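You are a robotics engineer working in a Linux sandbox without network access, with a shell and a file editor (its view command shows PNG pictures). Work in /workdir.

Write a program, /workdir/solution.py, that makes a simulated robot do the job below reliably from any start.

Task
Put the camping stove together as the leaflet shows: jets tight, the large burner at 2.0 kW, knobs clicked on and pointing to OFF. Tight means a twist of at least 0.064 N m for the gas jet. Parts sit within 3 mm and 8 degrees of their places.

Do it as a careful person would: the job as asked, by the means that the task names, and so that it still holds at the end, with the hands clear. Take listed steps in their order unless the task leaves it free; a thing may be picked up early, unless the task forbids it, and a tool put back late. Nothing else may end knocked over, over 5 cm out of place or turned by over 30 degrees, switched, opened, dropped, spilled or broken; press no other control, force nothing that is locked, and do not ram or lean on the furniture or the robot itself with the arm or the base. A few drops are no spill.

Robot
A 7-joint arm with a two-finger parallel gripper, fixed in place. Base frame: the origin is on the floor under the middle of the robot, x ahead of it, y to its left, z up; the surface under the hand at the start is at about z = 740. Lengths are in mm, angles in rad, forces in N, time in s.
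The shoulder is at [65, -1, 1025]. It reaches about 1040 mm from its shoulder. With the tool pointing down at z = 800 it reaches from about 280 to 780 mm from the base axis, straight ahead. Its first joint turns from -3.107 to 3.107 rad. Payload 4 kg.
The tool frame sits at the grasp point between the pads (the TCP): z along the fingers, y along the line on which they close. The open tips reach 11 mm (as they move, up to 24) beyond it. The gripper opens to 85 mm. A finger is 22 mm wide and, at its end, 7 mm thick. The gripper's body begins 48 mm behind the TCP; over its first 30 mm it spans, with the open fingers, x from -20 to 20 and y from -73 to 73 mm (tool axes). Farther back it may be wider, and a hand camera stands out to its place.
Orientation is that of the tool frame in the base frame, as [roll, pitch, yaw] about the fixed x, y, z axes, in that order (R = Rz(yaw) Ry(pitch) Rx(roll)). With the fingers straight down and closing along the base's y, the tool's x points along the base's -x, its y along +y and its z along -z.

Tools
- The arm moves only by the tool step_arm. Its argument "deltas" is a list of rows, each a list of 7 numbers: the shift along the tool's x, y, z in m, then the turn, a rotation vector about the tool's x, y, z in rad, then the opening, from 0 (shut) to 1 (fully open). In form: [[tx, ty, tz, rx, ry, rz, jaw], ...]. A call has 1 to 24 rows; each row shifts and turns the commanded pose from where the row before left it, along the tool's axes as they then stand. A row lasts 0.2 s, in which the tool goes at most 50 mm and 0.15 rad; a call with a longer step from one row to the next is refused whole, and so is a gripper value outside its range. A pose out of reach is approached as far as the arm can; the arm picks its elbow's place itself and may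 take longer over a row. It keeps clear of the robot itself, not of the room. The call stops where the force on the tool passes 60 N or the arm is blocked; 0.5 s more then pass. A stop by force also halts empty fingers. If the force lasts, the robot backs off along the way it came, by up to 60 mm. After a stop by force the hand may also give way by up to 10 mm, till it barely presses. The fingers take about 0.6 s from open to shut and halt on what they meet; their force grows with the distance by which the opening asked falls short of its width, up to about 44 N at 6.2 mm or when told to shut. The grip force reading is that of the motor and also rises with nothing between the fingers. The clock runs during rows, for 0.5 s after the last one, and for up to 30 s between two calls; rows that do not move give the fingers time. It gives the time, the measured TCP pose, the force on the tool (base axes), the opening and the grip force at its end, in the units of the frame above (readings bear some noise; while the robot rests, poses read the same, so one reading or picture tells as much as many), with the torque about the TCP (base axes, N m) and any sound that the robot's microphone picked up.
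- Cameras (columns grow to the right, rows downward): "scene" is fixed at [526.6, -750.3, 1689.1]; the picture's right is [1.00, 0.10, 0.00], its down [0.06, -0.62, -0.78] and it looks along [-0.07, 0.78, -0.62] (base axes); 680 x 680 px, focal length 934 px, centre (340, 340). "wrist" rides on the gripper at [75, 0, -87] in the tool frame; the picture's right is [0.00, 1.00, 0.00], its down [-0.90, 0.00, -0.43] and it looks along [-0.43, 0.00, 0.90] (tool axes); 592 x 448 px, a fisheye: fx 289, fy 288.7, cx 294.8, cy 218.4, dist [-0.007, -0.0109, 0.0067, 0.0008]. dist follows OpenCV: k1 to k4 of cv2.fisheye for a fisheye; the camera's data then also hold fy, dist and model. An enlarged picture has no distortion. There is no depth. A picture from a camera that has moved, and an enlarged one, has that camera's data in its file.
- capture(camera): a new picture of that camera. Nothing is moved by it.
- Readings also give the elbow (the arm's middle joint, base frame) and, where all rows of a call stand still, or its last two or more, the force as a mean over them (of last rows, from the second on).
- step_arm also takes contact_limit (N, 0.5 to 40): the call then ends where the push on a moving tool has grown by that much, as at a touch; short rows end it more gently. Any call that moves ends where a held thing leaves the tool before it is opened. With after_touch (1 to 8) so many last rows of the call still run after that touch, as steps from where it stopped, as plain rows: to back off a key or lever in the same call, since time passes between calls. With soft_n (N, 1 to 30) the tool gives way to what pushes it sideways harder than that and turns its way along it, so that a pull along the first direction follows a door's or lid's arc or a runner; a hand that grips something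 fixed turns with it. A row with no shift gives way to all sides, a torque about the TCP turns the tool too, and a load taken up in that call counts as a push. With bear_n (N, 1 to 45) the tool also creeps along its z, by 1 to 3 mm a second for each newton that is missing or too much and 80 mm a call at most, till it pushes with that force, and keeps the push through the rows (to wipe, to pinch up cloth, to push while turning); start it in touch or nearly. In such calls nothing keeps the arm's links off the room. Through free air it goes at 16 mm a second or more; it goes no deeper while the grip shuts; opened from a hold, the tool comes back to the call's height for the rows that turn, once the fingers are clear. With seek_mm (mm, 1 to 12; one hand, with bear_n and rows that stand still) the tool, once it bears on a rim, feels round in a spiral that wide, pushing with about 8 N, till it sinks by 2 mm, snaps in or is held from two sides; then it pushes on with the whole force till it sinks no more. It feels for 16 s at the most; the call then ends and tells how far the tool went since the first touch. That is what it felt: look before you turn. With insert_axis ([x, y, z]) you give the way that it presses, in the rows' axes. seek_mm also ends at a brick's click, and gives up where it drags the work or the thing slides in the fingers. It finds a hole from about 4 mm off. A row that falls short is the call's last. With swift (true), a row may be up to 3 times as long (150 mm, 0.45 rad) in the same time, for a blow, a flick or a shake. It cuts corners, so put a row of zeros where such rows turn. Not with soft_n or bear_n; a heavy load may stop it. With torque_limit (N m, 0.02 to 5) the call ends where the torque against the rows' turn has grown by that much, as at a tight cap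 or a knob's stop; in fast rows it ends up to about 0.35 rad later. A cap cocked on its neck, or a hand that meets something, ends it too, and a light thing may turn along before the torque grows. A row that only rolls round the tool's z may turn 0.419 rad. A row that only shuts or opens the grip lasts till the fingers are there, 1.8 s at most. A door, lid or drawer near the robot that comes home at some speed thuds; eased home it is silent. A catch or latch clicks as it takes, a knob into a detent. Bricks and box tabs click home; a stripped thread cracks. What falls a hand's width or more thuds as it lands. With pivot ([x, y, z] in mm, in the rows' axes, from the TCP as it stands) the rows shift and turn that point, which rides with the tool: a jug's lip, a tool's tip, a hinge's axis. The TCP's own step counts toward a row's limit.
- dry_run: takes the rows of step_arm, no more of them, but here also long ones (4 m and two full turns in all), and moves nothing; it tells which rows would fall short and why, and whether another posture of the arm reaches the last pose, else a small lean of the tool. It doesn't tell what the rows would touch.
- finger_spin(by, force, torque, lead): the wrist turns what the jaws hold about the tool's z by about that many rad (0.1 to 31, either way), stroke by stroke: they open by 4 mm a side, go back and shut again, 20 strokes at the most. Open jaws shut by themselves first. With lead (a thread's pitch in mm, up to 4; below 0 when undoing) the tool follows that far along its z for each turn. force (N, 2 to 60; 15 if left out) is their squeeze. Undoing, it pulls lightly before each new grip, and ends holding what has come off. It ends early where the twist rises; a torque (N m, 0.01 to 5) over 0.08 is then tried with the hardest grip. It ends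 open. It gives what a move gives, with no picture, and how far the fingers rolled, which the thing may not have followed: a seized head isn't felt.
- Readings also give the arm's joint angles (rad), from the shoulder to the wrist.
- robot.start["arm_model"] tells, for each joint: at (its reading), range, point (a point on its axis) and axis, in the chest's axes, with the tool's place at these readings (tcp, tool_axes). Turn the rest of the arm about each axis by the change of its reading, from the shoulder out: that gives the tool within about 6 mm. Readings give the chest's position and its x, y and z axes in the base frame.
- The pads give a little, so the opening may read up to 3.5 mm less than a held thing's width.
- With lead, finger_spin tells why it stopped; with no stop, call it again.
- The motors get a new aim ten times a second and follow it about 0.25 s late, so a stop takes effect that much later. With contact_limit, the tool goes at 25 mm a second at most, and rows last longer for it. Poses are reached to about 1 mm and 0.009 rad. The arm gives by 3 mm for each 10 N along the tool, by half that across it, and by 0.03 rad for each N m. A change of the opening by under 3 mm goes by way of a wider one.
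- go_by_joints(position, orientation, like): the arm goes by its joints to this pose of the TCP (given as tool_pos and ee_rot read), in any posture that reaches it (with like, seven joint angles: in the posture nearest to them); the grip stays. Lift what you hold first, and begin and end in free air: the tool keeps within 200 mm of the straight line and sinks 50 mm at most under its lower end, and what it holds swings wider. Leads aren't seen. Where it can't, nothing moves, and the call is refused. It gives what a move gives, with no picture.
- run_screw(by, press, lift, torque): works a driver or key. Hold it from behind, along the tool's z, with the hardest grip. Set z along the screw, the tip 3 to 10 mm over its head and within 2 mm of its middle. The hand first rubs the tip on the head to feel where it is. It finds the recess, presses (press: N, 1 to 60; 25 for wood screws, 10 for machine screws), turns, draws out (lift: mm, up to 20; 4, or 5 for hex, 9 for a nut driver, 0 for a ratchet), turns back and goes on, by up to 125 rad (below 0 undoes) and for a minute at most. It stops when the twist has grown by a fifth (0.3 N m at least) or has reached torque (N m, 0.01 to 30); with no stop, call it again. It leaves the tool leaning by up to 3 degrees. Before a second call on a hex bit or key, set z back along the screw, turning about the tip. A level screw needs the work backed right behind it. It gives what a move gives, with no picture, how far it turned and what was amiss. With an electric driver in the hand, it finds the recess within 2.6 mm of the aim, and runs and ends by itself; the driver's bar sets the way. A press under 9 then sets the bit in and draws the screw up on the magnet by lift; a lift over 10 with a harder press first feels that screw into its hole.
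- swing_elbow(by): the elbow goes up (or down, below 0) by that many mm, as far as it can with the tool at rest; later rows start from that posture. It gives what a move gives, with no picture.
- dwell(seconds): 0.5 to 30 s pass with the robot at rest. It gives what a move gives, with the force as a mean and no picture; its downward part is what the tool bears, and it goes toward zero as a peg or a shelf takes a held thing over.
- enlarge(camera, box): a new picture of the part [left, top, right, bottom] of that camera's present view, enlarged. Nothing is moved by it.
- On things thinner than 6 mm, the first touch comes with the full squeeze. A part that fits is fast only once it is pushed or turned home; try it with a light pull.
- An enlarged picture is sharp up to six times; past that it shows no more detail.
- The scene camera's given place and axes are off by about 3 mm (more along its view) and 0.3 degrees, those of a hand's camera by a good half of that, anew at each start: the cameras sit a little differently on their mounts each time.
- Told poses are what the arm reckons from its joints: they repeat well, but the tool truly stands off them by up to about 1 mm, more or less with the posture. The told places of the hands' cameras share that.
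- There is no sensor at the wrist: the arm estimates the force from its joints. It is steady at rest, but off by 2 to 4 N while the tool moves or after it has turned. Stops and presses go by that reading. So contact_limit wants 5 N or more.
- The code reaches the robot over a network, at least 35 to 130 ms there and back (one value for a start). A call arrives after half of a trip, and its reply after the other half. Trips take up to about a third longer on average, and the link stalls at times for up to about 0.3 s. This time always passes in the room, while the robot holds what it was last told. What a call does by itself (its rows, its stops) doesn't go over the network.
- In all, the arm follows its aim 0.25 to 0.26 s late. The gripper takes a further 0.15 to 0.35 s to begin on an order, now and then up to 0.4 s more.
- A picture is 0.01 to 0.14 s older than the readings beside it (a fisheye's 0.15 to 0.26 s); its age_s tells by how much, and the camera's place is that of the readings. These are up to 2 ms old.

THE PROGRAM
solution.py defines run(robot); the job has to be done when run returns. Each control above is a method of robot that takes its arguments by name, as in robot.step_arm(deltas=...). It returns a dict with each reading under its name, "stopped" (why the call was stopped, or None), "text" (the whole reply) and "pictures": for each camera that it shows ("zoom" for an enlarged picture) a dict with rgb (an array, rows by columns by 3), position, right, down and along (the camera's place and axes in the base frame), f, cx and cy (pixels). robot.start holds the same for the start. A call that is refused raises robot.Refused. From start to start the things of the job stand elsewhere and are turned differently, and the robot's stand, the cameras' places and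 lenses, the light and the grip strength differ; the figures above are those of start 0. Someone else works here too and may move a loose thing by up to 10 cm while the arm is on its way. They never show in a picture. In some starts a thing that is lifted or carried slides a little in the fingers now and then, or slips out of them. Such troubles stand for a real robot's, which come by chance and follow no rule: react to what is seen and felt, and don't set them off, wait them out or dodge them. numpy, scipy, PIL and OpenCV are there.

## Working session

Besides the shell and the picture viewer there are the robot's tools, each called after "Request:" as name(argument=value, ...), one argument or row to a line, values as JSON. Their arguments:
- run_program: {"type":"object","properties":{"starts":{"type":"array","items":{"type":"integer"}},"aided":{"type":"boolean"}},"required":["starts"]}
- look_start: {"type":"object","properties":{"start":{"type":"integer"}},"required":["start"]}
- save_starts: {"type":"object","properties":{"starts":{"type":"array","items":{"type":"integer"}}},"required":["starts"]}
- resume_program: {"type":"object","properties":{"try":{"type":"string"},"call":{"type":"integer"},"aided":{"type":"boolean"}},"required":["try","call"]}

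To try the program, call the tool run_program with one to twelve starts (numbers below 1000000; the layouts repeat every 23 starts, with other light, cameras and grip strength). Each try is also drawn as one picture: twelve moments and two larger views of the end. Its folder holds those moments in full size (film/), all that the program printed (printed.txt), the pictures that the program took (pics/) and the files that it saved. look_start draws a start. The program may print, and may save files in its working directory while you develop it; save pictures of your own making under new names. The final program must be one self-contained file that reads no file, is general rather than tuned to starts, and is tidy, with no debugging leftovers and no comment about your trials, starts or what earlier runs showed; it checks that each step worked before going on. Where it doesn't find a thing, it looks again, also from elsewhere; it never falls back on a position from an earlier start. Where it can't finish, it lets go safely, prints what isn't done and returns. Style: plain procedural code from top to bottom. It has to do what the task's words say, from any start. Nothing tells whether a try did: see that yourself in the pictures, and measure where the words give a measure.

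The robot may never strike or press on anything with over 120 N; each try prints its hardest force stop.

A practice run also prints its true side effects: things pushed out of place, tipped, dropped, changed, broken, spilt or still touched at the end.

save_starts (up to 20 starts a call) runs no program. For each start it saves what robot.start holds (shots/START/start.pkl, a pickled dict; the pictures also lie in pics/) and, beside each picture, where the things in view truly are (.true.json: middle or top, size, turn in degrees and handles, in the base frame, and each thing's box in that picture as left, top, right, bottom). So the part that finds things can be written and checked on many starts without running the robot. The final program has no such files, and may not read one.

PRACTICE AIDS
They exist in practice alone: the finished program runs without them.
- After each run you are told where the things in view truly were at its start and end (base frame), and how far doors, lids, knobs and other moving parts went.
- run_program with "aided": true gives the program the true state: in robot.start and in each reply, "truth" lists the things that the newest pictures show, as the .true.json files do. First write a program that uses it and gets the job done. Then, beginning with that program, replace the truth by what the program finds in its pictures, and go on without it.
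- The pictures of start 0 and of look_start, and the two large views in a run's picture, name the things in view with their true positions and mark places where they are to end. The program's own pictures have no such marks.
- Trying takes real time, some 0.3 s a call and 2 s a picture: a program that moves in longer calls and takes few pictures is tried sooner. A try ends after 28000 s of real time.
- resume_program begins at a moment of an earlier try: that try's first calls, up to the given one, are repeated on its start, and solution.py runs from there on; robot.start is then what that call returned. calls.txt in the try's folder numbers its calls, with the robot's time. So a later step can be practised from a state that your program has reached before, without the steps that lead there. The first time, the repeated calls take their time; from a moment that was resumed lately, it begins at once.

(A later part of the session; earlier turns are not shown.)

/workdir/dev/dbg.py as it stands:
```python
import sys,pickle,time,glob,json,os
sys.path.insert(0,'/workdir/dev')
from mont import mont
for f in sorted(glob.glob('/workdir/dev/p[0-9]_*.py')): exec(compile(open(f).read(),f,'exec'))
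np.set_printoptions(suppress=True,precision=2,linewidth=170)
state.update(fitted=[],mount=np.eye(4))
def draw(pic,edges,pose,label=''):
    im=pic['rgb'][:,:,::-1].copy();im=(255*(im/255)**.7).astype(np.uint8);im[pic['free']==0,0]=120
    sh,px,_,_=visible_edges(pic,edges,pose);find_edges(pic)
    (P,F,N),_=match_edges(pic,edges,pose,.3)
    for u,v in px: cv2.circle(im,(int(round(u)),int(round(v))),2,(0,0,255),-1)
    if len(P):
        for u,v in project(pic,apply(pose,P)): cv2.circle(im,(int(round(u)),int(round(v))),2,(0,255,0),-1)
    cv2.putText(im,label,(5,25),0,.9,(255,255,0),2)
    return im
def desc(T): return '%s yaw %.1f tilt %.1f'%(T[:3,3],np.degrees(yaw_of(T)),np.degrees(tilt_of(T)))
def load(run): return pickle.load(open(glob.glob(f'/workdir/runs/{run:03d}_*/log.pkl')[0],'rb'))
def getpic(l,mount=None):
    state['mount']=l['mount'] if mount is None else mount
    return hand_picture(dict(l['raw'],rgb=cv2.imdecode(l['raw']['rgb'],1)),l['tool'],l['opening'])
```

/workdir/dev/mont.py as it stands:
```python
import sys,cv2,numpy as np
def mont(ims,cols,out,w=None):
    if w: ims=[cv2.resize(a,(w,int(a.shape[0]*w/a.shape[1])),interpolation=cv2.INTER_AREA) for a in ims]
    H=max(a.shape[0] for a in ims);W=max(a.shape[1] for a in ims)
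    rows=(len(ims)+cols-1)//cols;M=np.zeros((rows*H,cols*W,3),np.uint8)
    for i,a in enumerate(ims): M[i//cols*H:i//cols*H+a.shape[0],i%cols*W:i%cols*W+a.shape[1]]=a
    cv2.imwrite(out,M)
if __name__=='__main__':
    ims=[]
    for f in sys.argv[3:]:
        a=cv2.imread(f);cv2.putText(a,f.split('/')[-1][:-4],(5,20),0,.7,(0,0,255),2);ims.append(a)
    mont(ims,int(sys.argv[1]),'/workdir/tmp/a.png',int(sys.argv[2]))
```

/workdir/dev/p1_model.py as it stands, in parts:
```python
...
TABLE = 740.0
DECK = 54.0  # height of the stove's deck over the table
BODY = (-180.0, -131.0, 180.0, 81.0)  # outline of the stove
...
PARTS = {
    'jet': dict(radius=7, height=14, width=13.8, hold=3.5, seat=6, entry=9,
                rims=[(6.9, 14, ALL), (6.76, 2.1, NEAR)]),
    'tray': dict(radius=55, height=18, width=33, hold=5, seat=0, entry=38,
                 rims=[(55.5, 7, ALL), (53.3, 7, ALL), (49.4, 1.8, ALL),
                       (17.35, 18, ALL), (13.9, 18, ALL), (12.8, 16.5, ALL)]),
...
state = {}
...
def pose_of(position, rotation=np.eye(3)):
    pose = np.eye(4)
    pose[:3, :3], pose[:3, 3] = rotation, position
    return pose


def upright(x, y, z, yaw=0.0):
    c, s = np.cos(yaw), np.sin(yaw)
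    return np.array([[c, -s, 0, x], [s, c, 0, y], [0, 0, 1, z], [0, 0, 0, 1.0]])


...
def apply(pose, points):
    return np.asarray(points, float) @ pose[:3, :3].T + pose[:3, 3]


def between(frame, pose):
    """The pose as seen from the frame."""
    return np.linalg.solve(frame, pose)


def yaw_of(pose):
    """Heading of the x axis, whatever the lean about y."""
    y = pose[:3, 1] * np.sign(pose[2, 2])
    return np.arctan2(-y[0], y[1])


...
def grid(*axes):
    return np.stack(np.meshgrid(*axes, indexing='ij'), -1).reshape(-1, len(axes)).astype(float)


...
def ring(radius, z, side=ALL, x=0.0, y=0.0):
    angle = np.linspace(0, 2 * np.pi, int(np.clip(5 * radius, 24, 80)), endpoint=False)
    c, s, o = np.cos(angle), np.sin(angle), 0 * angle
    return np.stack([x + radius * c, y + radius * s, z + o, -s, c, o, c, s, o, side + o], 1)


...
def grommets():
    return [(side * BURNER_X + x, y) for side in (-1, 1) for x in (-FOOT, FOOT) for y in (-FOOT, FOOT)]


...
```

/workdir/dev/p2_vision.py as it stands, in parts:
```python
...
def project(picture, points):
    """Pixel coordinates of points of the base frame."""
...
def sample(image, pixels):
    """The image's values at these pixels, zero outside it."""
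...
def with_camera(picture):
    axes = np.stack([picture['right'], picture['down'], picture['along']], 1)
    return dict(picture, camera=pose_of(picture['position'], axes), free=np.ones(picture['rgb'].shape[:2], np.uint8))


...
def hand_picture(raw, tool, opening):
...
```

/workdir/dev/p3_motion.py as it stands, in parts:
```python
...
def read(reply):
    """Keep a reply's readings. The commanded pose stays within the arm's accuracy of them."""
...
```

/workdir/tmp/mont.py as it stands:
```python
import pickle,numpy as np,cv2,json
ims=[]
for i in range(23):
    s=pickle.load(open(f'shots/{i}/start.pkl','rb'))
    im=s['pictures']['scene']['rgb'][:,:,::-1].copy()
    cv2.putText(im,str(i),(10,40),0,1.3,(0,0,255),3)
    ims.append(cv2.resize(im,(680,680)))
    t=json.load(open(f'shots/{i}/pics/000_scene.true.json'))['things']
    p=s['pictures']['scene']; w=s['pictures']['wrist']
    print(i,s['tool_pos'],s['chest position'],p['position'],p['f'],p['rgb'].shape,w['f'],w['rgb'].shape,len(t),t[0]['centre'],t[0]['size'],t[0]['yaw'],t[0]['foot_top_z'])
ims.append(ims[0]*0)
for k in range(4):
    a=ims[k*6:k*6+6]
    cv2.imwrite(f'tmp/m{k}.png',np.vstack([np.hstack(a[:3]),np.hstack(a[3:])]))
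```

View /workdir/tmp/a.png

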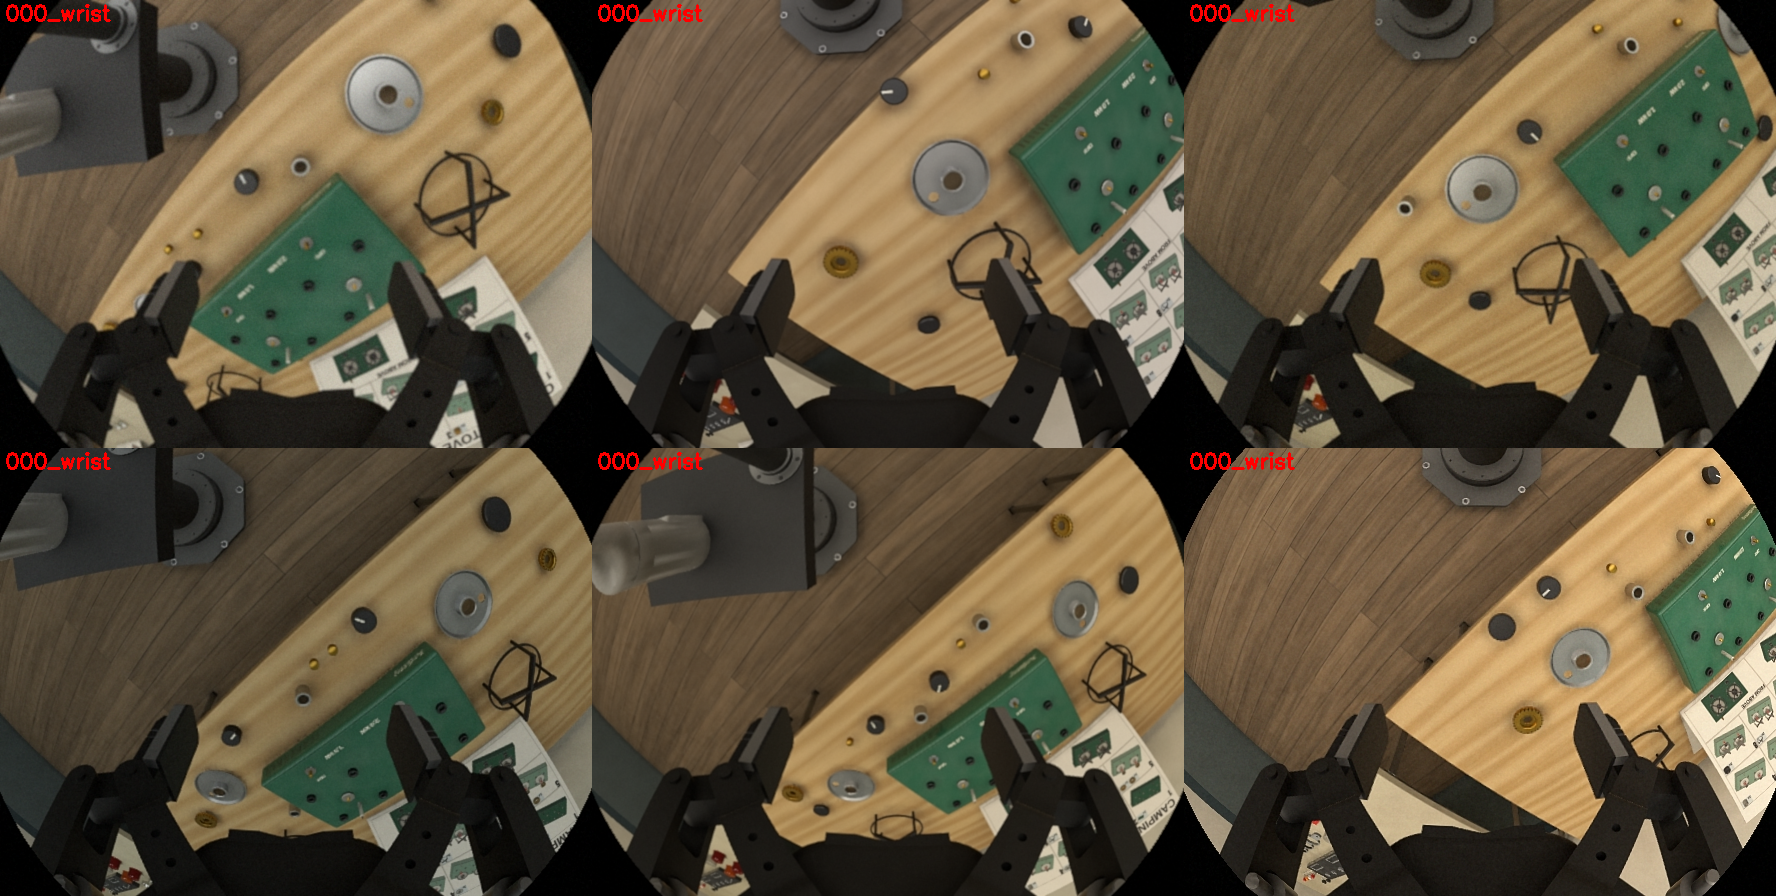

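```bash
cd /workdir && cat > dev/p4_spot.py <<'EOF'
# ------------------------------------------------------------------ spotting things by colour

def ramp(values, none, full):
    return np.clip((values - none) / (full - none), 0, 1).astype(np.float32)


def colours(picture):
    """Lightness, blue over red and green over red, as logarithms."""
    logs = np.log(cv2.GaussianBlur(picture['rgb'].astype(np.float32), (0, 0), 0.8) + 4)
    return np.dstack([logs.mean(2), logs[..., 2] - logs[..., 0], logs[..., 1] - logs[..., 0]])


def floor_plan(frame, half_x, half_y, cell):
    """A level grid of points round the frame's origin, at the table's height."""
    xs, ys = np.arange(-half_x, half_x, cell), np.arange(-half_y, half_y, cell)
    return apply(upright(*frame[:2, 3], TABLE, yaw_of(frame)), grid(xs, ys, [0])).reshape(len(xs), len(ys), 3)


def plan_view(picture, image, plan, height):
    """What the image shows at this height over each point of the plan."""
    pixels = np.clip(project(picture, plan + [0, 0, height]), -9, 9999).astype(np.float32)
    return cv2.remap(image, pixels, None, cv2.INTER_LINEAR)


def ring_mean(image, inner, outer):
    """The mean over a ring round each cell of a plan view."""
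    steps = np.arange(-int(outer / CELL) - 1, int(outer / CELL) + 2) * CELL
    radius = np.hypot(*np.meshgrid(steps, steps))
    kernel = ramp(np.minimum(radius - inner, outer - radius), -CELL / 2, CELL / 2)
    return cv2.filter2D(image, -1, kernel / kernel.sum())


def spot_stove(picture):
    """The rough pose of a green patch of the stove's size, or None."""
    left, front, right, back = BODY
    plan = floor_plan(np.eye(4), 1100, 1100, 3.0)
    green = ramp(colours(picture)[..., 2], 0.15, 0.35) * picture['free']
    deck = plan_view(picture, green, plan, DECK)
    whole = cv2.morphologyEx(deck, cv2.MORPH_CLOSE, np.ones((3, 3)))
    footprint = np.minimum(whole, plan_view(picture, green, plan, 14)) > 0.5
    footprint = cv2.morphologyEx(footprint.astype(np.uint8), cv2.MORPH_OPEN, np.ones((3, 3)))
    for outline in cv2.findContours(footprint, cv2.RETR_EXTERNAL, cv2.CHAIN_APPROX_NONE)[0]:
        middle, sides, angle = cv2.minAreaRect(plan[outline[:, 0, 1], outline[:, 0, 0], :2].astype(np.float32))
        if abs(max(sides) - (right - left)) < 30 and abs(min(sides) - (back - front)) < 30:
            yaw = np.radians(angle) + (np.pi / 2 if sides[0] < sides[1] else 0)
            holes = cv2.GaussianBlur(1 - green, (0, 0), 2)
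            poses = [upright(*middle, TABLE + DECK, yaw + turn) @ upright(x, y - (front + back) / 2, 0)
                     for turn, x, y in grid((0, np.pi), np.arange(-12, 13, 2), np.arange(-12, 13, 2))]
            marks = [(x, y, 4) for x, y in grommets()]
            return max(poses, key=lambda pose: sample(holes, project(picture, apply(pose, marks))).sum())
    return None


def likeness(picture, plan):
    """For each kind of part, how much each point of the plan looks as if one stood there."""
    colour = colours(picture)
    free = (picture['free'] * (colour[..., 0] > 2.4)).astype(np.float32)
    seen = plan_view(picture, free, plan, 8)
    table = plan_view(picture, colour, plan, 0)[seen > 0.9]
    table = table[(table[:, 1] < -0.3) & (table[:, 2] < 0)]
    if len(table) < 500:
        return {}
    light, blue, green = np.moveaxis(colour - np.median(table[table[:, 0] >= np.median(table[:, 0])], 0), -1, 0)
    grey = ramp(blue, 0.14, 0.32) * ramp(green, 0.45, 0.3)
    brass = ramp(blue, -0.12, -0.32)
    dark = ramp(cv2.morphologyEx(light, cv2.MORPH_BLACKHAT, np.ones((25, 25))), 0.15, 0.6)
    layers = np.dstack([brass, grey, grey * ramp(light, -0.25, -0.55), dark, np.maximum(brass, ramp(blue, 0.14, 0.32))])
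    views = {z: np.moveaxis(plan_view(picture, layers * free[..., None], plan, z), -1, 0) for z in (1, 6, 14, 21, 26, 66)}

    def footprint(layer, low, high):
        return np.minimum(views[low][layer], views[high][layer])

    def disc(layer, low, high, hole, radius):
        inside, around = footprint(layer, low, high), np.maximum(footprint(4, low, high), 1 - seen)
        filled = np.minimum(ring_mean(inside, hole, radius - 1.5), ring_mean(inside, radius - 4.5, radius - 1.5))
        return filled - ring_mean(around, radius + 1.5, radius + 4.5)

    scores = {'jet': disc(0, 1, 14, 0, 6.5), 'tray': disc(1, 1, 6, 20, 55), 'knob': disc(2, 1, 21, 0, 17)}
    for size in ('large', 'small'):
        scores[size + ' crown'] = disc(0, 6, 14, 10, PARTS[size + ' crown']['radius'])
        scores[size + ' cap'] = disc(2, 6, 14, 0, PARTS[size + ' cap']['radius'])
    mouth = views[26][3]
    scores['tube'] = (0.6 * (ring_mean(mouth, 0, 6) - ring_mean(mouth, 10, 12)) + 0.6 * ring_mean(views[26][1], 9, 12)
                      - ring_mean(np.maximum(footprint(4, 1, 26), 1 - seen), 15, 19))
    hoop = views[21][3]
    scores['support'] = np.minimum(ring_mean(hoop, 65, 67) - (ring_mean(hoop, 55, 59) + ring_mean(hoop, 73, 77)) / 2 + 0.15,
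                                   ring_mean(views[66][3], 0, 4) + 0.2)
    return scores


def spot_parts(picture, plan):
    """Candidates for loose parts: (score, kind, position)."""
    found = []
    for kind, score in likeness(picture, plan).items():
        peaks = (score > 0.3) & (score >= cv2.dilate(score, np.ones((9, 9))))
        found += [(value, kind, position) for value, position in zip(score[peaks], plan[peaks])]
    return found


def sift(candidates):
    """The best candidates that do not overlap."""
    kept = []
    for score, kind, position in sorted(candidates, key=lambda candidate: -candidate[0]):
        if all(np.linalg.norm(position - there) > PARTS[kind]['radius'] + PARTS[other]['radius'] - 4 for _, other, there in kept):
            kept.append((score, kind, position))
    return kept


EOF
sed -i 's/^PITCH = 0.8  # of a jet.s thread/&\nCELL = 1.5  # of the plan views in which parts are spotted/' dev/p1_model.py
cat >> dev/dbg.py <<'EOF'
def kind_of(n): k=n.replace('burner ','');return k if k in PARTS else k.split()[-1]
def shot(i):
    s=pickle.load(open(f'shots/{i}/start.pkl','rb'));t=json.load(open(f'shots/{i}/pics/000_scene.true.json'))['things']
    for o in json.load(open(f'shots/{i}/pics/000_wrist.true.json'))['things']:
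        if not any(o['centre']==u['centre'] for u in t): t.append(o)
    state['mount']=np.eye(4)
    p=hand_picture(s['pictures']['wrist'],pose_of(s['tool_pos'],Rotation.from_euler('xyz',s['ee_rot']).as_matrix()),85)
    st=upright(*t[0]['centre'][:2],794,np.radians(t[0]['yaw']))@upright(0,16,0)
    return s,with_camera(s['pictures']['scene']),p,st,[(kind_of(o['name']),np.array([*o['centre'][:2],740.]),np.radians(o['yaw'])) for o in t[1:] if kind_of(o['name']) in PARTS]
EOF
cat > tmp/s1.py <<'EOF'
exec(open('dev/dbg.py').read())
S={};F={}
for i in range(23):
    s,sc,wr,st,parts=shot(i)
    t=time.time();T=spot_stove(sc);Tw=spot_stove(wr)
    print(i,'stove',None if T is None else desc(between(st,T)),'|',None if Tw is None else desc(between(st,Tw)),len(parts),end=' ')
    for nm,p in (('scene',sc),('wrist',wr)):
        c=sift(spot_parts(p,floor_plan(st@upright(0,-40,0),660,360,CELL)))
        for k,pos,_ in parts:
            if nm=='wrist' and (np.linalg.norm((pos-p['camera'][:3,3])[:2])>330 or sample(p['free'],project(p,ring(PARTS[k]['radius']+5,750,0,*pos[:2])[:,:3])).min()==0): continue
            m=[x for x in c if np.linalg.norm(x[2]-pos)<22]
            S.setdefault((nm,k),[]).append((m[0][0] if m[0][1]==k else -m[0][0]) if m else 0)
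        for x in c:
            if not any(np.linalg.norm(x[2]-pos)<22 and k==x[1] for k,pos,_ in parts): F.setdefault((nm,x[1]),[]).append((round(float(x[0]),2),i,apply(np.linalg.inv(st),x[2])[:2].round().tolist()))
    print(round(time.time()-t,1))
for k in sorted(S): print(k,len(S[k]),np.sort(S[k])[:9],np.median(S[k]).round(2),'| false',len(F.get(k,[])),sorted(F.get(k,[]))[::-1][:3])
EOF
python3 tmp/s1.py
```

```text
0 stove [-8.8   6.21  0.  ] yaw -1.0 tilt 0.0 | None 14 4.2
1 stove [0.   0.87 0.  ] yaw -0.0 tilt 0.0 | [ 2.24 -1.25  0.  ] yaw -0.0 tilt 0.0 14 3.5
2 stove [7.44 3.24 0.  ] yaw 1.0 tilt 0.0 | [-3.33  1.11  0.  ] yaw 0.4 tilt 0.0 14 3.8
3 stove [-8.62 -4.06  0.  ] yaw -0.0 tilt 0.0 | [0.37 0.52 0.  ] yaw 0.4 tilt 0.0 14 3.4
4 stove [12.13 12.4   0.  ] yaw 0.5 tilt 0.0 | [ 1.06 -1.85  0.  ] yaw -0.0 tilt 0.0 14 3.4
5 stove [9.65 3.11 0.  ] yaw -0.6 tilt 0.0 | [0.   0.16 0.  ] yaw -0.0 tilt 0.0 14 4.1
6 stove [-1.18  8.76  0.  ] yaw -0.0 tilt 0.0 | None 14 4.8
7 stove [1.87 3.77 0.  ] yaw 0.7 tilt 0.0 | [-2.82  3.37  0.  ] yaw 0.6 tilt 0.0 14 4.4
8 stove [-4.89  7.09  0.  ] yaw -1.0 tilt 0.0 | None 14 4.6
9 stove [-0.61 -1.98  0.  ] yaw 0.1 tilt 0.0 | [ 1.25 -0.53  0.  ] yaw -0.4 tilt 0.0 14 4.9
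10 stove [8.49 2.05 0.  ] yaw -0.0 tilt 0.0 | [0.24 3.81 0.  ] yaw -0.0 tilt 0.0 14 4.5
11 stove [-13.19  11.11   0.  ] yaw -0.0 tilt 0.0 | None 14 5.0
12 stove [-0.79 -3.7   0.  ] yaw -0.5 tilt 0.0 | [ 1.17 -2.36  0.  ] yaw -0.9 tilt 0.0 14 4.6
13 stove [-2.71  0.28  0.  ] yaw -0.0 tilt 0.0 | None 14 3.0
14 stove [ 1.19 -3.59  0.  ] yaw 1.0 tilt 0.0 | [ 1.94 -3.02  0.  ] yaw -0.1 tilt 0.0 14 3.0
15 stove [ 4.43 -2.    0.  ] yaw -0.5 tilt 0.0 | [ 0.36 -3.11  0.  ] yaw -0.4 tilt 0.0 14 4.3
16 stove [6.07 3.33 0.  ] yaw 0.5 tilt 0.0 | None 14 4.7
17 stove [-4.24 -8.2   0.  ] yaw -0.0 tilt 0.0 | None 14 4.8
18 stove [-2.12  4.4   0.  ] yaw -0.0 tilt 0.0 | [-4.35 -3.23  0.  ] yaw -0.4 tilt 0.0 14 5.6
19 stove [16.02  5.7   0.  ] yaw -0.0 tilt 0.0 | None 14 3.9
20 stove [-2.2   5.37  0.  ] yaw 0.3 tilt 0.0 | [ 2.03 -1.94  0.  ] yaw 0.3 tilt 0.0 14 5.3
21 stove [11.97 -3.47  0.  ] yaw -0.2 tilt 0.0 | None 14 3.7
22 stove [ 4.93 -8.68  0.  ] yaw -0.6 tilt 0.0 | [-4.23 -4.38  0.  ] yaw -0.4 tilt 0.0 14 5.2
('scene', 'jet') 46 [0.85 0.88 0.9  0.91 0.92 0.92 0.93 0.93 0.94] 0.96 | false 10 [(0.37, 11, [-489.0, -47.0]), (0.36, 22, [436.0, 196.0]), (0.34, 22, [351.0, 242.0])]
('scene', 'knob') 46 [-0.63 -0.63 -0.62 -0.6  -0.6  -0.59 -0.59 -0.58 -0.58] -0.55 | false 64 [(0.95, 17, [307.0, -252.0]), (0.94, 8, [396.0, -211.0]), (0.73, 22, [9.0, -400.0])]
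('scene', 'large cap') 23 [-0.84 -0.82 -0.82 -0.68 -0.67 -0.67 -0.61 -0.6  -0.57] -0.54 | false 7 [(0.62, 20, [62.0, -400.0]), (0.41, 1, [566.0, -109.0]), (0.38, 7, [628.0, 281.0])]
('scene', 'large crown') 23 [0.57 0.58 0.66 0.74 0.75 0.75 0.77 0.79 0.82] 0.85 | false 0 []
('scene', 'small cap') 23 [-0.95 -0.94 -0.67 -0.59 -0.58 -0.58 -0.58 -0.58 -0.58] -0.57 | false 22 [(0.84, 8, [-492.0, -64.0]), (0.82, 20, [-484.0, -114.0]), (0.82, 0, [-538.0, -86.0])]
('scene', 'small crown') 23 [0.64 0.66 0.7  0.7  0.79 0.86 0.88 0.9  0.92] 0.96 | false 0 []
('scene', 'support') 46 [0.   0.71 0.78 0.79 0.8  0.81 0.81 0.82 0.84] 0.88 | false 12 [(0.51, 19, [490.0, 70.0]), (0.35, 20, [-67.0, 166.0]), (0.33, 18, [658.0, -167.0])]
('scene', 'tray') 46 [0.   0.   0.   0.46 0.52 0.54 0.64 0.69 0.69] 0.9 | false 4 [(0.82, 4, [328.0, -140.0]), (0.49, 11, [-285.0, -113.0]), (0.45, 0, [3.0, -400.0])]
('scene', 'tube') 46 [0.91 0.99 1.01 1.01 1.02 1.03 1.04 1.04 1.05] 1.08 | false 1425 [(0.8, 12, [626.0, -40.0]), (0.78, 11, [-660.0, -49.0]), (0.78, 8, [-660.0, -235.0])]
('wrist', 'jet') 31 [0.94 0.95 0.95 0.96 0.96 0.96 0.96 0.96 0.96] 0.97 | false 11 [(0.67, 5, [-456.0, -117.0]), (0.56, 14, [374.0, 5.0]), (0.54, 10, [447.0, -115.0])]
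('wrist', 'knob') 30 [-0.59 -0.57 -0.57 -0.57 -0.56 -0.55 -0.55 -0.55 -0.54] -0.53 | false 18 [(0.96, 22, [376.0, -271.0]), (0.87, 5, [199.0, -261.0]), (0.78, 20, [375.0, -211.0])]
('wrist', 'large cap') 1 [-0.59] -0.59 | false 1 [(0.31, 19, [-41.0, -353.0])]
('wrist', 'large crown') 10 [0.93 0.93 0.93 0.94 0.94 0.95 0.96 0.97 0.98] 0.94 | false 0 []
('wrist', 'small cap') 10 [-0.96 -0.87 -0.78 -0.58 -0.57 -0.56 -0.56 -0.56 -0.55] -0.57 | false 5 [(0.79, 21, [-429.0, -95.0]), (0.69, 9, [-242.0, 122.0]), (0.68, 19, [-525.0, -65.0])]
('wrist', 'small crown') 4 [0.91 0.91 0.92 0.93] 0.92 | false 0 []
('wrist', 'support') 1 [0.86] 0.86 | false 9 [(0.49, 8, [-109.0, -400.0]), (0.44, 18, [61.0, -382.0]), (0.38, 9, [142.0, -379.0])]
('wrist', 'tray') 19 [0.86 0.88 0.89 0.91 0.91 0.93 0.93 0.94 0.94] 0.94 | false 0 []
('wrist', 'tube') 30 [1.08 1.11 1.11 1.12 1.12 1.12 1.12 1.13 1.13] 1.14 | false 454 [(0.74, 16, [298.0, 134.0]), (0.71, 8, [-654.0, 100.0]), (0.7, 0, [-660.0, 70.0])]
```

```bash
cd /workdir && cat > tmp/s2.py <<'EOF'
exec(open('dev/dbg.py').read())
ims=[]
for i in (22,0):
    s,sc,wr,st,parts=shot(i)
    for p in (wr,):
        c=colours(p);m=np.median(sample(c,project(p,apply(st,grid(np.arange(-500,500,10),[-160,-150],[-54])))),0)
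        d=c-[4.9,-.57,-.19]
        ims+=[p['rgb'][...,::-1]]+[np.repeat(np.clip(128+d[...,k:k+1]*128,0,255).astype(np.uint8),3,2) for k in range(2)]
        for k,pos,_ in parts:
            if 'cap' in k or k=='knob':
                sc_=likeness(p,floor_plan(upright(*pos),150,150,CELL))
                print(i,k,sample(d,project(p,pos[None]+[8,0,16])),{kk:round(float(v[90:110,90:110].max()),2) for kk,v in sc_.items()})
mont(ims,3,'tmp/a.png')
EOF
python3 tmp/s2.py
```

```text
22 large cap [[0. 0. 0.]] {}
22 small cap [[-0.79  0.41  0.12]] {'jet': -0.29, 'tray': 0.0, 'knob': 0.95, 'large crown': 0.0, 'large cap': 0.22, 'small crown': 0.0, 'small cap': 0.45, 'tube': 0.39, 'support': 0.2}
22 knob [[-0.78  0.36  0.1 ]] {'jet': -0.05, 'tray': 0.0, 'knob': 0.13, 'large crown': 0.01, 'large cap': 0.13, 'small crown': -0.0, 'small cap': 0.23, 'tube': 0.58, 'support': 0.2}
22 knob [[-0.7   0.43  0.12]] {'jet': -0.12, 'tray': 0.0, 'knob': 0.39, 'large crown': 0.0, 'large cap': 0.17, 'small crown': 0.0, 'small cap': 0.28, 'tube': 0.55, 'support': 0.19}
0 large cap [[-1.15  0.5   0.16]] {'jet': -0.32, 'tray': 0.01, 'knob': 0.7, 'large crown': -0.0, 'large cap': 0.38, 'small crown': -0.31, 'small cap': 0.74, 'tube': 0.27, 'support': 0.15}
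0 small cap [[-1.47  0.4   0.13]] {}
0 knob [[-0.63  0.51  0.17]] {'jet': -0.01, 'tray': 0.02, 'knob': 0.42, 'large crown': 0.0, 'large cap': 0.18, 'small crown': 0.0, 'small cap': 0.29, 'tube': 0.53, 'support': 0.18}
0 knob [[-1.33  0.33  0.17]] {'jet': -0.47, 'tray': -0.32, 'knob': -0.47, 'large crown': -0.37, 'large cap': -0.37, 'small crown': -0.44, 'small cap': -0.42, 'tube': -0.49, 'support': 0.2}
```

View /workdir/tmp/a.png

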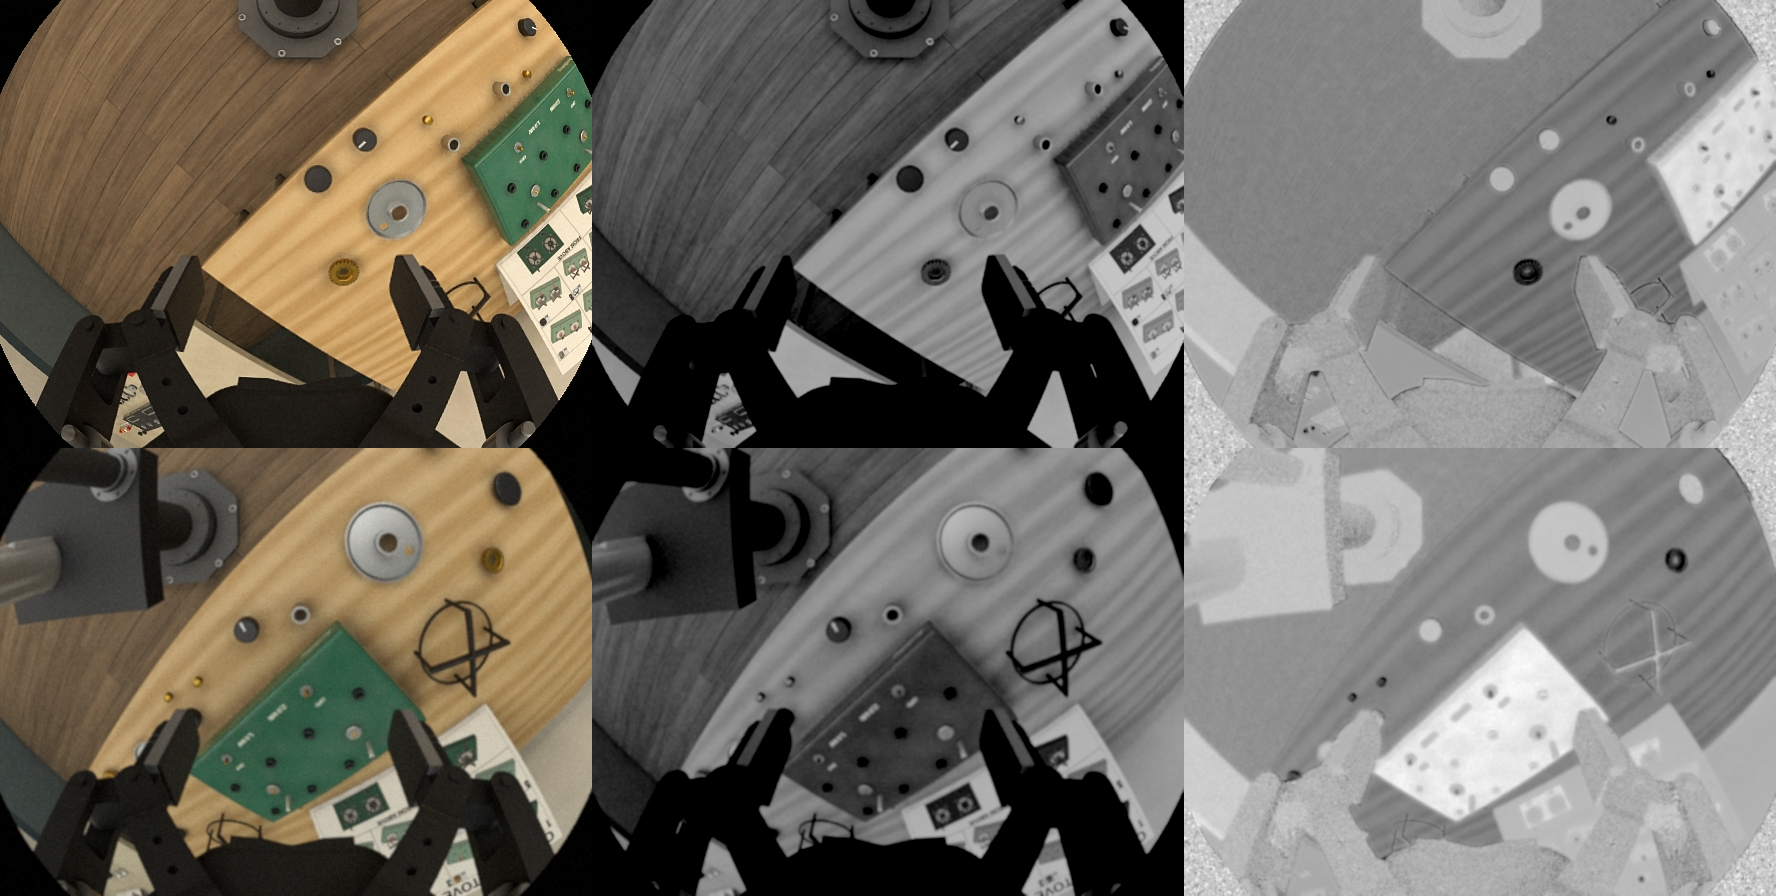

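```bash
cd /workdir && python3 - <<'EOF'
s=open('dev/p4_spot.py').read()
s=s.replace("""    layers = np.dstack([brass, grey, grey * ramp(light, -0.25, -0.55), dark, np.maximum(brass, ramp(blue, 0.14, 0.32))])
""","""    black = cv2.dilate(grey, np.ones((5, 5))) * ramp(light, -0.35, -0.6)
    layers = np.dstack([brass, grey, black, dark, np.max([brass, black, ramp(blue, 0.14, 0.32)], 0)])
""")
s=s.replace("""    scores['tube'] = (0.6 * (ring_mean(mouth, 0, 6) - ring_mean(mouth, 10, 12)) + 0.6 * ring_mean(views[26][1], 9, 12)
""","""    scores['tube'] = (np.minimum(ring_mean(mouth, 0, 6) - ring_mean(mouth, 10, 12), 1.3 * ring_mean(views[26][1], 9, 12))
""")
open('dev/p4_spot.py','w').write(s)
EOF
python3 tmp/s1.py | tail -18
```

```text
('scene', 'jet') 46 [0.85 0.88 0.9  0.91 0.92 0.92 0.93 0.93 0.94] 0.96 | false 6 [(0.37, 11, [-489.0, -47.0]), (0.34, 22, [438.0, 197.0]), (0.34, 22, [351.0, 242.0])]
('scene', 'knob') 46 [-0.5  -0.48 -0.46 -0.46 -0.46 -0.45 -0.44 -0.44 -0.44] 0.48 | false 81 [(0.62, 14, [-50.0, -400.0]), (0.58, 18, [658.0, 229.0]), (0.57, 10, [-41.0, -400.0])]
('scene', 'large cap') 23 [0.86 0.88 0.89 0.89 0.91 0.93 0.94 0.96 0.97] 0.97 | false 14 [(0.52, 13, [658.0, 40.0]), (0.46, 13, [658.0, 203.0]), (0.4, 6, [658.0, -61.0])]
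('scene', 'large crown') 23 [0.46 0.58 0.61 0.74 0.75 0.75 0.77 0.79 0.82] 0.85 | false 0 []
('scene', 'small cap') 23 [0.62 0.72 0.78 0.85 0.88 0.88 0.89 0.89 0.91] 0.92 | false 35 [(0.58, 19, [15.0, -400.0]), (0.57, 9, [16.0, -400.0]), (0.52, 22, [658.0, 174.0])]
('scene', 'small crown') 23 [0.64 0.66 0.7  0.7  0.79 0.86 0.88 0.9  0.92] 0.96 | false 0 []
('scene', 'support') 46 [0.   0.71 0.78 0.79 0.8  0.81 0.81 0.82 0.84] 0.88 | false 18 [(0.51, 19, [490.0, 70.0]), (0.35, 20, [138.0, 177.0]), (0.35, 20, [-67.0, 166.0])]
('scene', 'tray') 46 [0.   0.   0.   0.43 0.46 0.51 0.54 0.58 0.58] 0.83 | false 2 [(0.79, 4, [328.0, -140.0]), (0.39, 11, [-284.0, -113.0])]
('scene', 'tube') 46 [0.82 0.84 0.88 0.91 0.92 0.92 0.92 0.92 0.93] 0.96 | false 302 [(0.58, 18, [619.0, 80.0]), (0.57, 1, [627.0, 95.0]), (0.56, 8, [-622.0, 318.0])]
('wrist', 'jet') 31 [0.94 0.95 0.95 0.96 0.96 0.96 0.96 0.96 0.96] 0.97 | false 12 [(0.56, 14, [374.0, 5.0]), (0.54, 10, [447.0, -115.0]), (0.48, 19, [-398.0, -202.0])]
('wrist', 'knob') 30 [-0.47 -0.42 -0.41  0.41  0.49  0.56  0.57  0.57  0.65] 0.74 | false 8 [(0.84, 18, [408.0, -140.0]), (0.63, 5, [-464.0, -28.0]), (0.6, 19, [-519.0, -62.0])]
('wrist', 'large cap') 1 [0.97] 0.97 | false 1 [(0.37, 13, [348.0, -400.0])]
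('wrist', 'large crown') 10 [0.93 0.93 0.93 0.94 0.94 0.95 0.96 0.97 0.98] 0.94 | false 0 []
('wrist', 'small cap') 10 [0.56 0.91 0.91 0.95 0.95 0.96 0.96 0.96 0.97] 0.95 | false 4 [(0.46, 16, [3.0, -193.0]), (0.41, 11, [156.0, -217.0]), (0.33, 13, [651.0, -93.0])]
('wrist', 'small crown') 4 [0.91 0.91 0.92 0.93] 0.92 | false 0 []
('wrist', 'support') 1 [0.86] 0.86 | false 16 [(0.49, 8, [-109.0, -400.0]), (0.44, 18, [61.0, -382.0]), (0.38, 9, [142.0, -379.0])]
('wrist', 'tray') 19 [0.85 0.86 0.89 0.9  0.91 0.91 0.91 0.93 0.93] 0.94 | false 0 []
('wrist', 'tube') 30 [0.95 0.95 0.96 0.96 0.97 0.97 0.97 0.97 0.98] 0.98 | false 63 [(0.58, 8, [-640.0, 90.0]), (0.5, 18, [-216.0, -134.0]), (0.5, 5, [-448.0, -68.0])]
```

```bash
cd /workdir && sed -i "s/'knob': disc(2, 1, 21, 0, 17)/'knob': disc(2, 6, 14, 0, 16.5)/; s/cv2.dilate(grey, np.ones((5, 5)))/cv2.dilate(grey, np.ones((7, 7)))/" dev/p4_spot.py && python3 tmp/s1.py | tail -18 | grep -E "knob|cap|tray"
```

```text
('scene', 'knob') 46 [-0.72 -0.7  -0.63 -0.6  -0.57 -0.56 -0.55 -0.54 -0.52] 0.59 | false 121 [(0.61, 4, [658.0, 194.0]), (0.6, 17, [658.0, 46.0]), (0.59, 0, [659.0, -84.0])]
('scene', 'large cap') 23 [0.84 0.85 0.87 0.87 0.92 0.95 0.95 0.96 0.96] 0.97 | false 14 [(0.56, 22, [12.0, -400.0]), (0.5, 13, [658.0, 35.0]), (0.47, 18, [444.0, -160.0])]
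('scene', 'small cap') 23 [0.67 0.68 0.72 0.82 0.82 0.84 0.85 0.85 0.85] 0.88 | false 44 [(0.72, 2, [249.0, -286.0]), (0.7, 10, [163.0, -166.0]), (0.63, 15, [-22.0, -244.0])]
('scene', 'tray') 46 [0.   0.   0.   0.42 0.46 0.51 0.54 0.55 0.58] 0.83 | false 2 [(0.79, 4, [328.0, -140.0]), (0.37, 11, [-284.0, -113.0])]
('wrist', 'knob') 30 [-0.64  0.57  0.57  0.59  0.6   0.62  0.64  0.64  0.65] 0.71 | false 13 [(0.5, 13, [657.0, -95.0]), (0.45, 17, [-660.0, -64.0]), (0.43, 15, [-355.0, 62.0])]
('wrist', 'large cap') 1 [0.96] 0.96 | false 1 [(0.37, 13, [351.0, -400.0])]
('wrist', 'small cap') 10 [0.58 0.81 0.93 0.95 0.95 0.95 0.96 0.96 0.97] 0.95 | false 7 [(0.64, 12, [-104.0, -174.0]), (0.61, 16, [5.0, -190.0]), (0.54, 3, [-449.0, -32.0])]
('wrist', 'tray') 19 [0.85 0.86 0.89 0.9  0.91 0.91 0.91 0.93 0.93] 0.94 | false 0 []
```

```bash
cd /workdir && python3 - <<'EOF'
s=open('dev/p4_spot.py').read()
a=s.index("    black = cv2.dilate");b=s.index("def spot_parts")
s=s[:a]+'''    black = cv2.dilate(grey, np.ones((5, 5))) * ramp(light, -0.35, -0.6)
    white = grey * ramp(cv2.morphologyEx(light, cv2.MORPH_TOPHAT, np.ones((11, 11))), 0.15, 0.4)
    foreign = np.max([brass, black, ramp(blue, 0.14, 0.32)], 0)
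    pixels = {height: plan_pixels(picture, plan, height) for height in (1, 6, 14, 21, 26, 66)}

    def view(image, *heights):
        """Seen at two heights at once, an upright cylinder shrinks to its footprint."""
        return np.min([cv2.remap(image * free, pixels[height], None, cv2.INTER_LINEAR) for height in heights], 0)

    def crowded(low, high, radius):
        return ring_mean(np.maximum(view(foreign, low, high), 1 - seen), radius + 1.5, radius + 4.5)

    def disc(image, low, high, hole, radius):
        inside = view(image, low, high)
        filled = np.minimum(ring_mean(inside, hole, radius - 1.5), ring_mean(inside, radius - 4.5, radius - 1.5))
        return filled - crowded(low, high, radius)

    marked = 0.3 * ramp(ring_mean(view(white, 21), 0, 13), 0.01, 0.04)
    mouth, hoop = view(dark, 26), view(dark, 21)
    tube = np.minimum(ring_mean(mouth, 0, 6) - ring_mean(mouth, 10, 12), 1.3 * ring_mean(view(grey, 26), 9, 12))
    support = ring_mean(hoop, 65, 67) - (ring_mean(hoop, 55, 59) + ring_mean(hoop, 73, 77)) / 2
    scores = {'jet': disc(brass, 1, 14, 0, 6.5), 'tray': disc(grey, 1, 6, 20, 55), 'tube': tube - crowded(1, 26, 14),
              'knob': disc(np.maximum(grey, black), 1, 21, 0, 17) + marked - 0.2,
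              'support': np.minimum(support, ring_mean(view(dark, 66), 0, 4)) + 0.1}
    for size in ('large', 'small'):
        scores[size + ' crown'] = disc(brass, 6, 14, 10, PARTS[size + ' crown']['radius'])
        scores[size + ' cap'] = disc(black, 6, 14, 0, PARTS[size + ' cap']['radius']) - marked
    return scores


'''+s[b:]
s=s.replace('''def plan_view(picture, image, plan, height):
    """What the image shows at this height over each point of the plan."""
    pixels = np.clip(project(picture, plan + [0, 0, height]), -9, 9999).astype(np.float32)
    return cv2.remap(image, pixels, None, cv2.INTER_LINEAR)
''','''def plan_pixels(picture, plan, height):
    return np.clip(project(picture, plan + [0, 0, height]), -9, 9999).astype(np.float32)


def plan_view(picture, image, plan, height):
    """What the image shows at this height over each point of the plan."""
    return cv2.remap(image, plan_pixels(picture, plan, height), None, cv2.INTER_LINEAR)
''')
open('dev/p4_spot.py','w').write(s)
EOF
python3 tmp/s1.py | tail -18
```

```text
('scene', 'jet') 46 [0.85 0.88 0.9  0.91 0.92 0.92 0.93 0.93 0.94] 0.96 | false 6 [(0.37, 11, [-489.0, -47.0]), (0.34, 22, [438.0, 197.0]), (0.34, 22, [351.0, 242.0])]
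('scene', 'knob') 46 [0.37 0.45 0.46 0.47 0.47 0.5  0.52 0.53 0.53] 0.65 | false 144 [(0.72, 14, [-50.0, -400.0]), (0.66, 11, [-594.0, -139.0]), (0.65, 17, [-502.0, -266.0])]
('scene', 'large cap') 23 [0.86 0.88 0.89 0.89 0.91 0.93 0.94 0.96 0.97] 0.97 | false 7 [(0.46, 13, [658.0, 203.0]), (0.44, 13, [658.0, 41.0]), (0.4, 6, [658.0, -61.0])]
('scene', 'large crown') 23 [0.46 0.58 0.61 0.74 0.75 0.75 0.77 0.79 0.82] 0.85 | false 0 []
('scene', 'small cap') 23 [0.62 0.72 0.78 0.85 0.88 0.88 0.89 0.89 0.91] 0.92 | false 50 [(0.58, 19, [15.0, -400.0]), (0.57, 9, [16.0, -400.0]), (0.53, 18, [658.0, 224.0])]
('scene', 'small crown') 23 [0.64 0.66 0.7  0.7  0.79 0.86 0.88 0.9  0.92] 0.96 | false 0 []
('scene', 'support') 46 [0.   0.66 0.73 0.74 0.75 0.76 0.76 0.77 0.79] 0.83 | false 2 [(0.46, 19, [490.0, 70.0]), (0.3, 20, [-67.0, 166.0])]
('scene', 'tray') 46 [-0.33  0.    0.    0.43  0.46  0.51  0.54  0.58  0.58] 0.83 | false 2 [(0.79, 4, [328.0, -140.0]), (0.39, 11, [-284.0, -113.0])]
('scene', 'tube') 46 [0.82 0.84 0.88 0.91 0.92 0.92 0.92 0.92 0.93] 0.96 | false 293 [(0.58, 18, [619.0, 80.0]), (0.57, 1, [627.0, 95.0]), (0.56, 8, [-622.0, 318.0])]
('wrist', 'jet') 31 [0.94 0.95 0.95 0.96 0.96 0.96 0.96 0.96 0.96] 0.97 | false 12 [(0.56, 14, [374.0, 5.0]), (0.54, 10, [447.0, -115.0]), (0.48, 19, [-398.0, -202.0])]
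('wrist', 'knob') 30 [0.57 0.58 0.59 0.6  0.68 0.69 0.72 0.78 0.84] 0.96 | false 71 [(0.73, 5, [-464.0, -28.0]), (0.63, 7, [424.0, -211.0]), (0.51, 10, [-315.0, 14.0])]
('wrist', 'large cap') 1 [0.97] 0.97 | false 0 []
('wrist', 'large crown') 10 [0.93 0.93 0.93 0.94 0.94 0.95 0.96 0.97 0.98] 0.94 | false 0 []
('wrist', 'small cap') 10 [-0.63  0.91  0.91  0.95  0.95  0.96  0.96  0.96  0.97] 0.95 | false 6 [(0.51, 3, [-450.0, -32.0]), (0.49, 19, [-522.0, -74.0]), (0.35, 19, [7.0, -400.0])]
('wrist', 'small crown') 4 [0.91 0.91 0.92 0.93] 0.92 | false 0 []
('wrist', 'support') 1 [0.81] 0.81 | false 1 [(0.41, 8, [-109.0, -397.0])]
('wrist', 'tray') 19 [0.85 0.86 0.89 0.9  0.91 0.91 0.91 0.93 0.93] 0.94 | false 0 []
('wrist', 'tube') 30 [0.95 0.95 0.96 0.96 0.97 0.97 0.97 0.97 0.98] 0.98 | false 59 [(0.58, 8, [-640.0, 90.0]), (0.51, 18, [-216.0, -134.0]), (0.5, 5, [-448.0, -68.0])]
```

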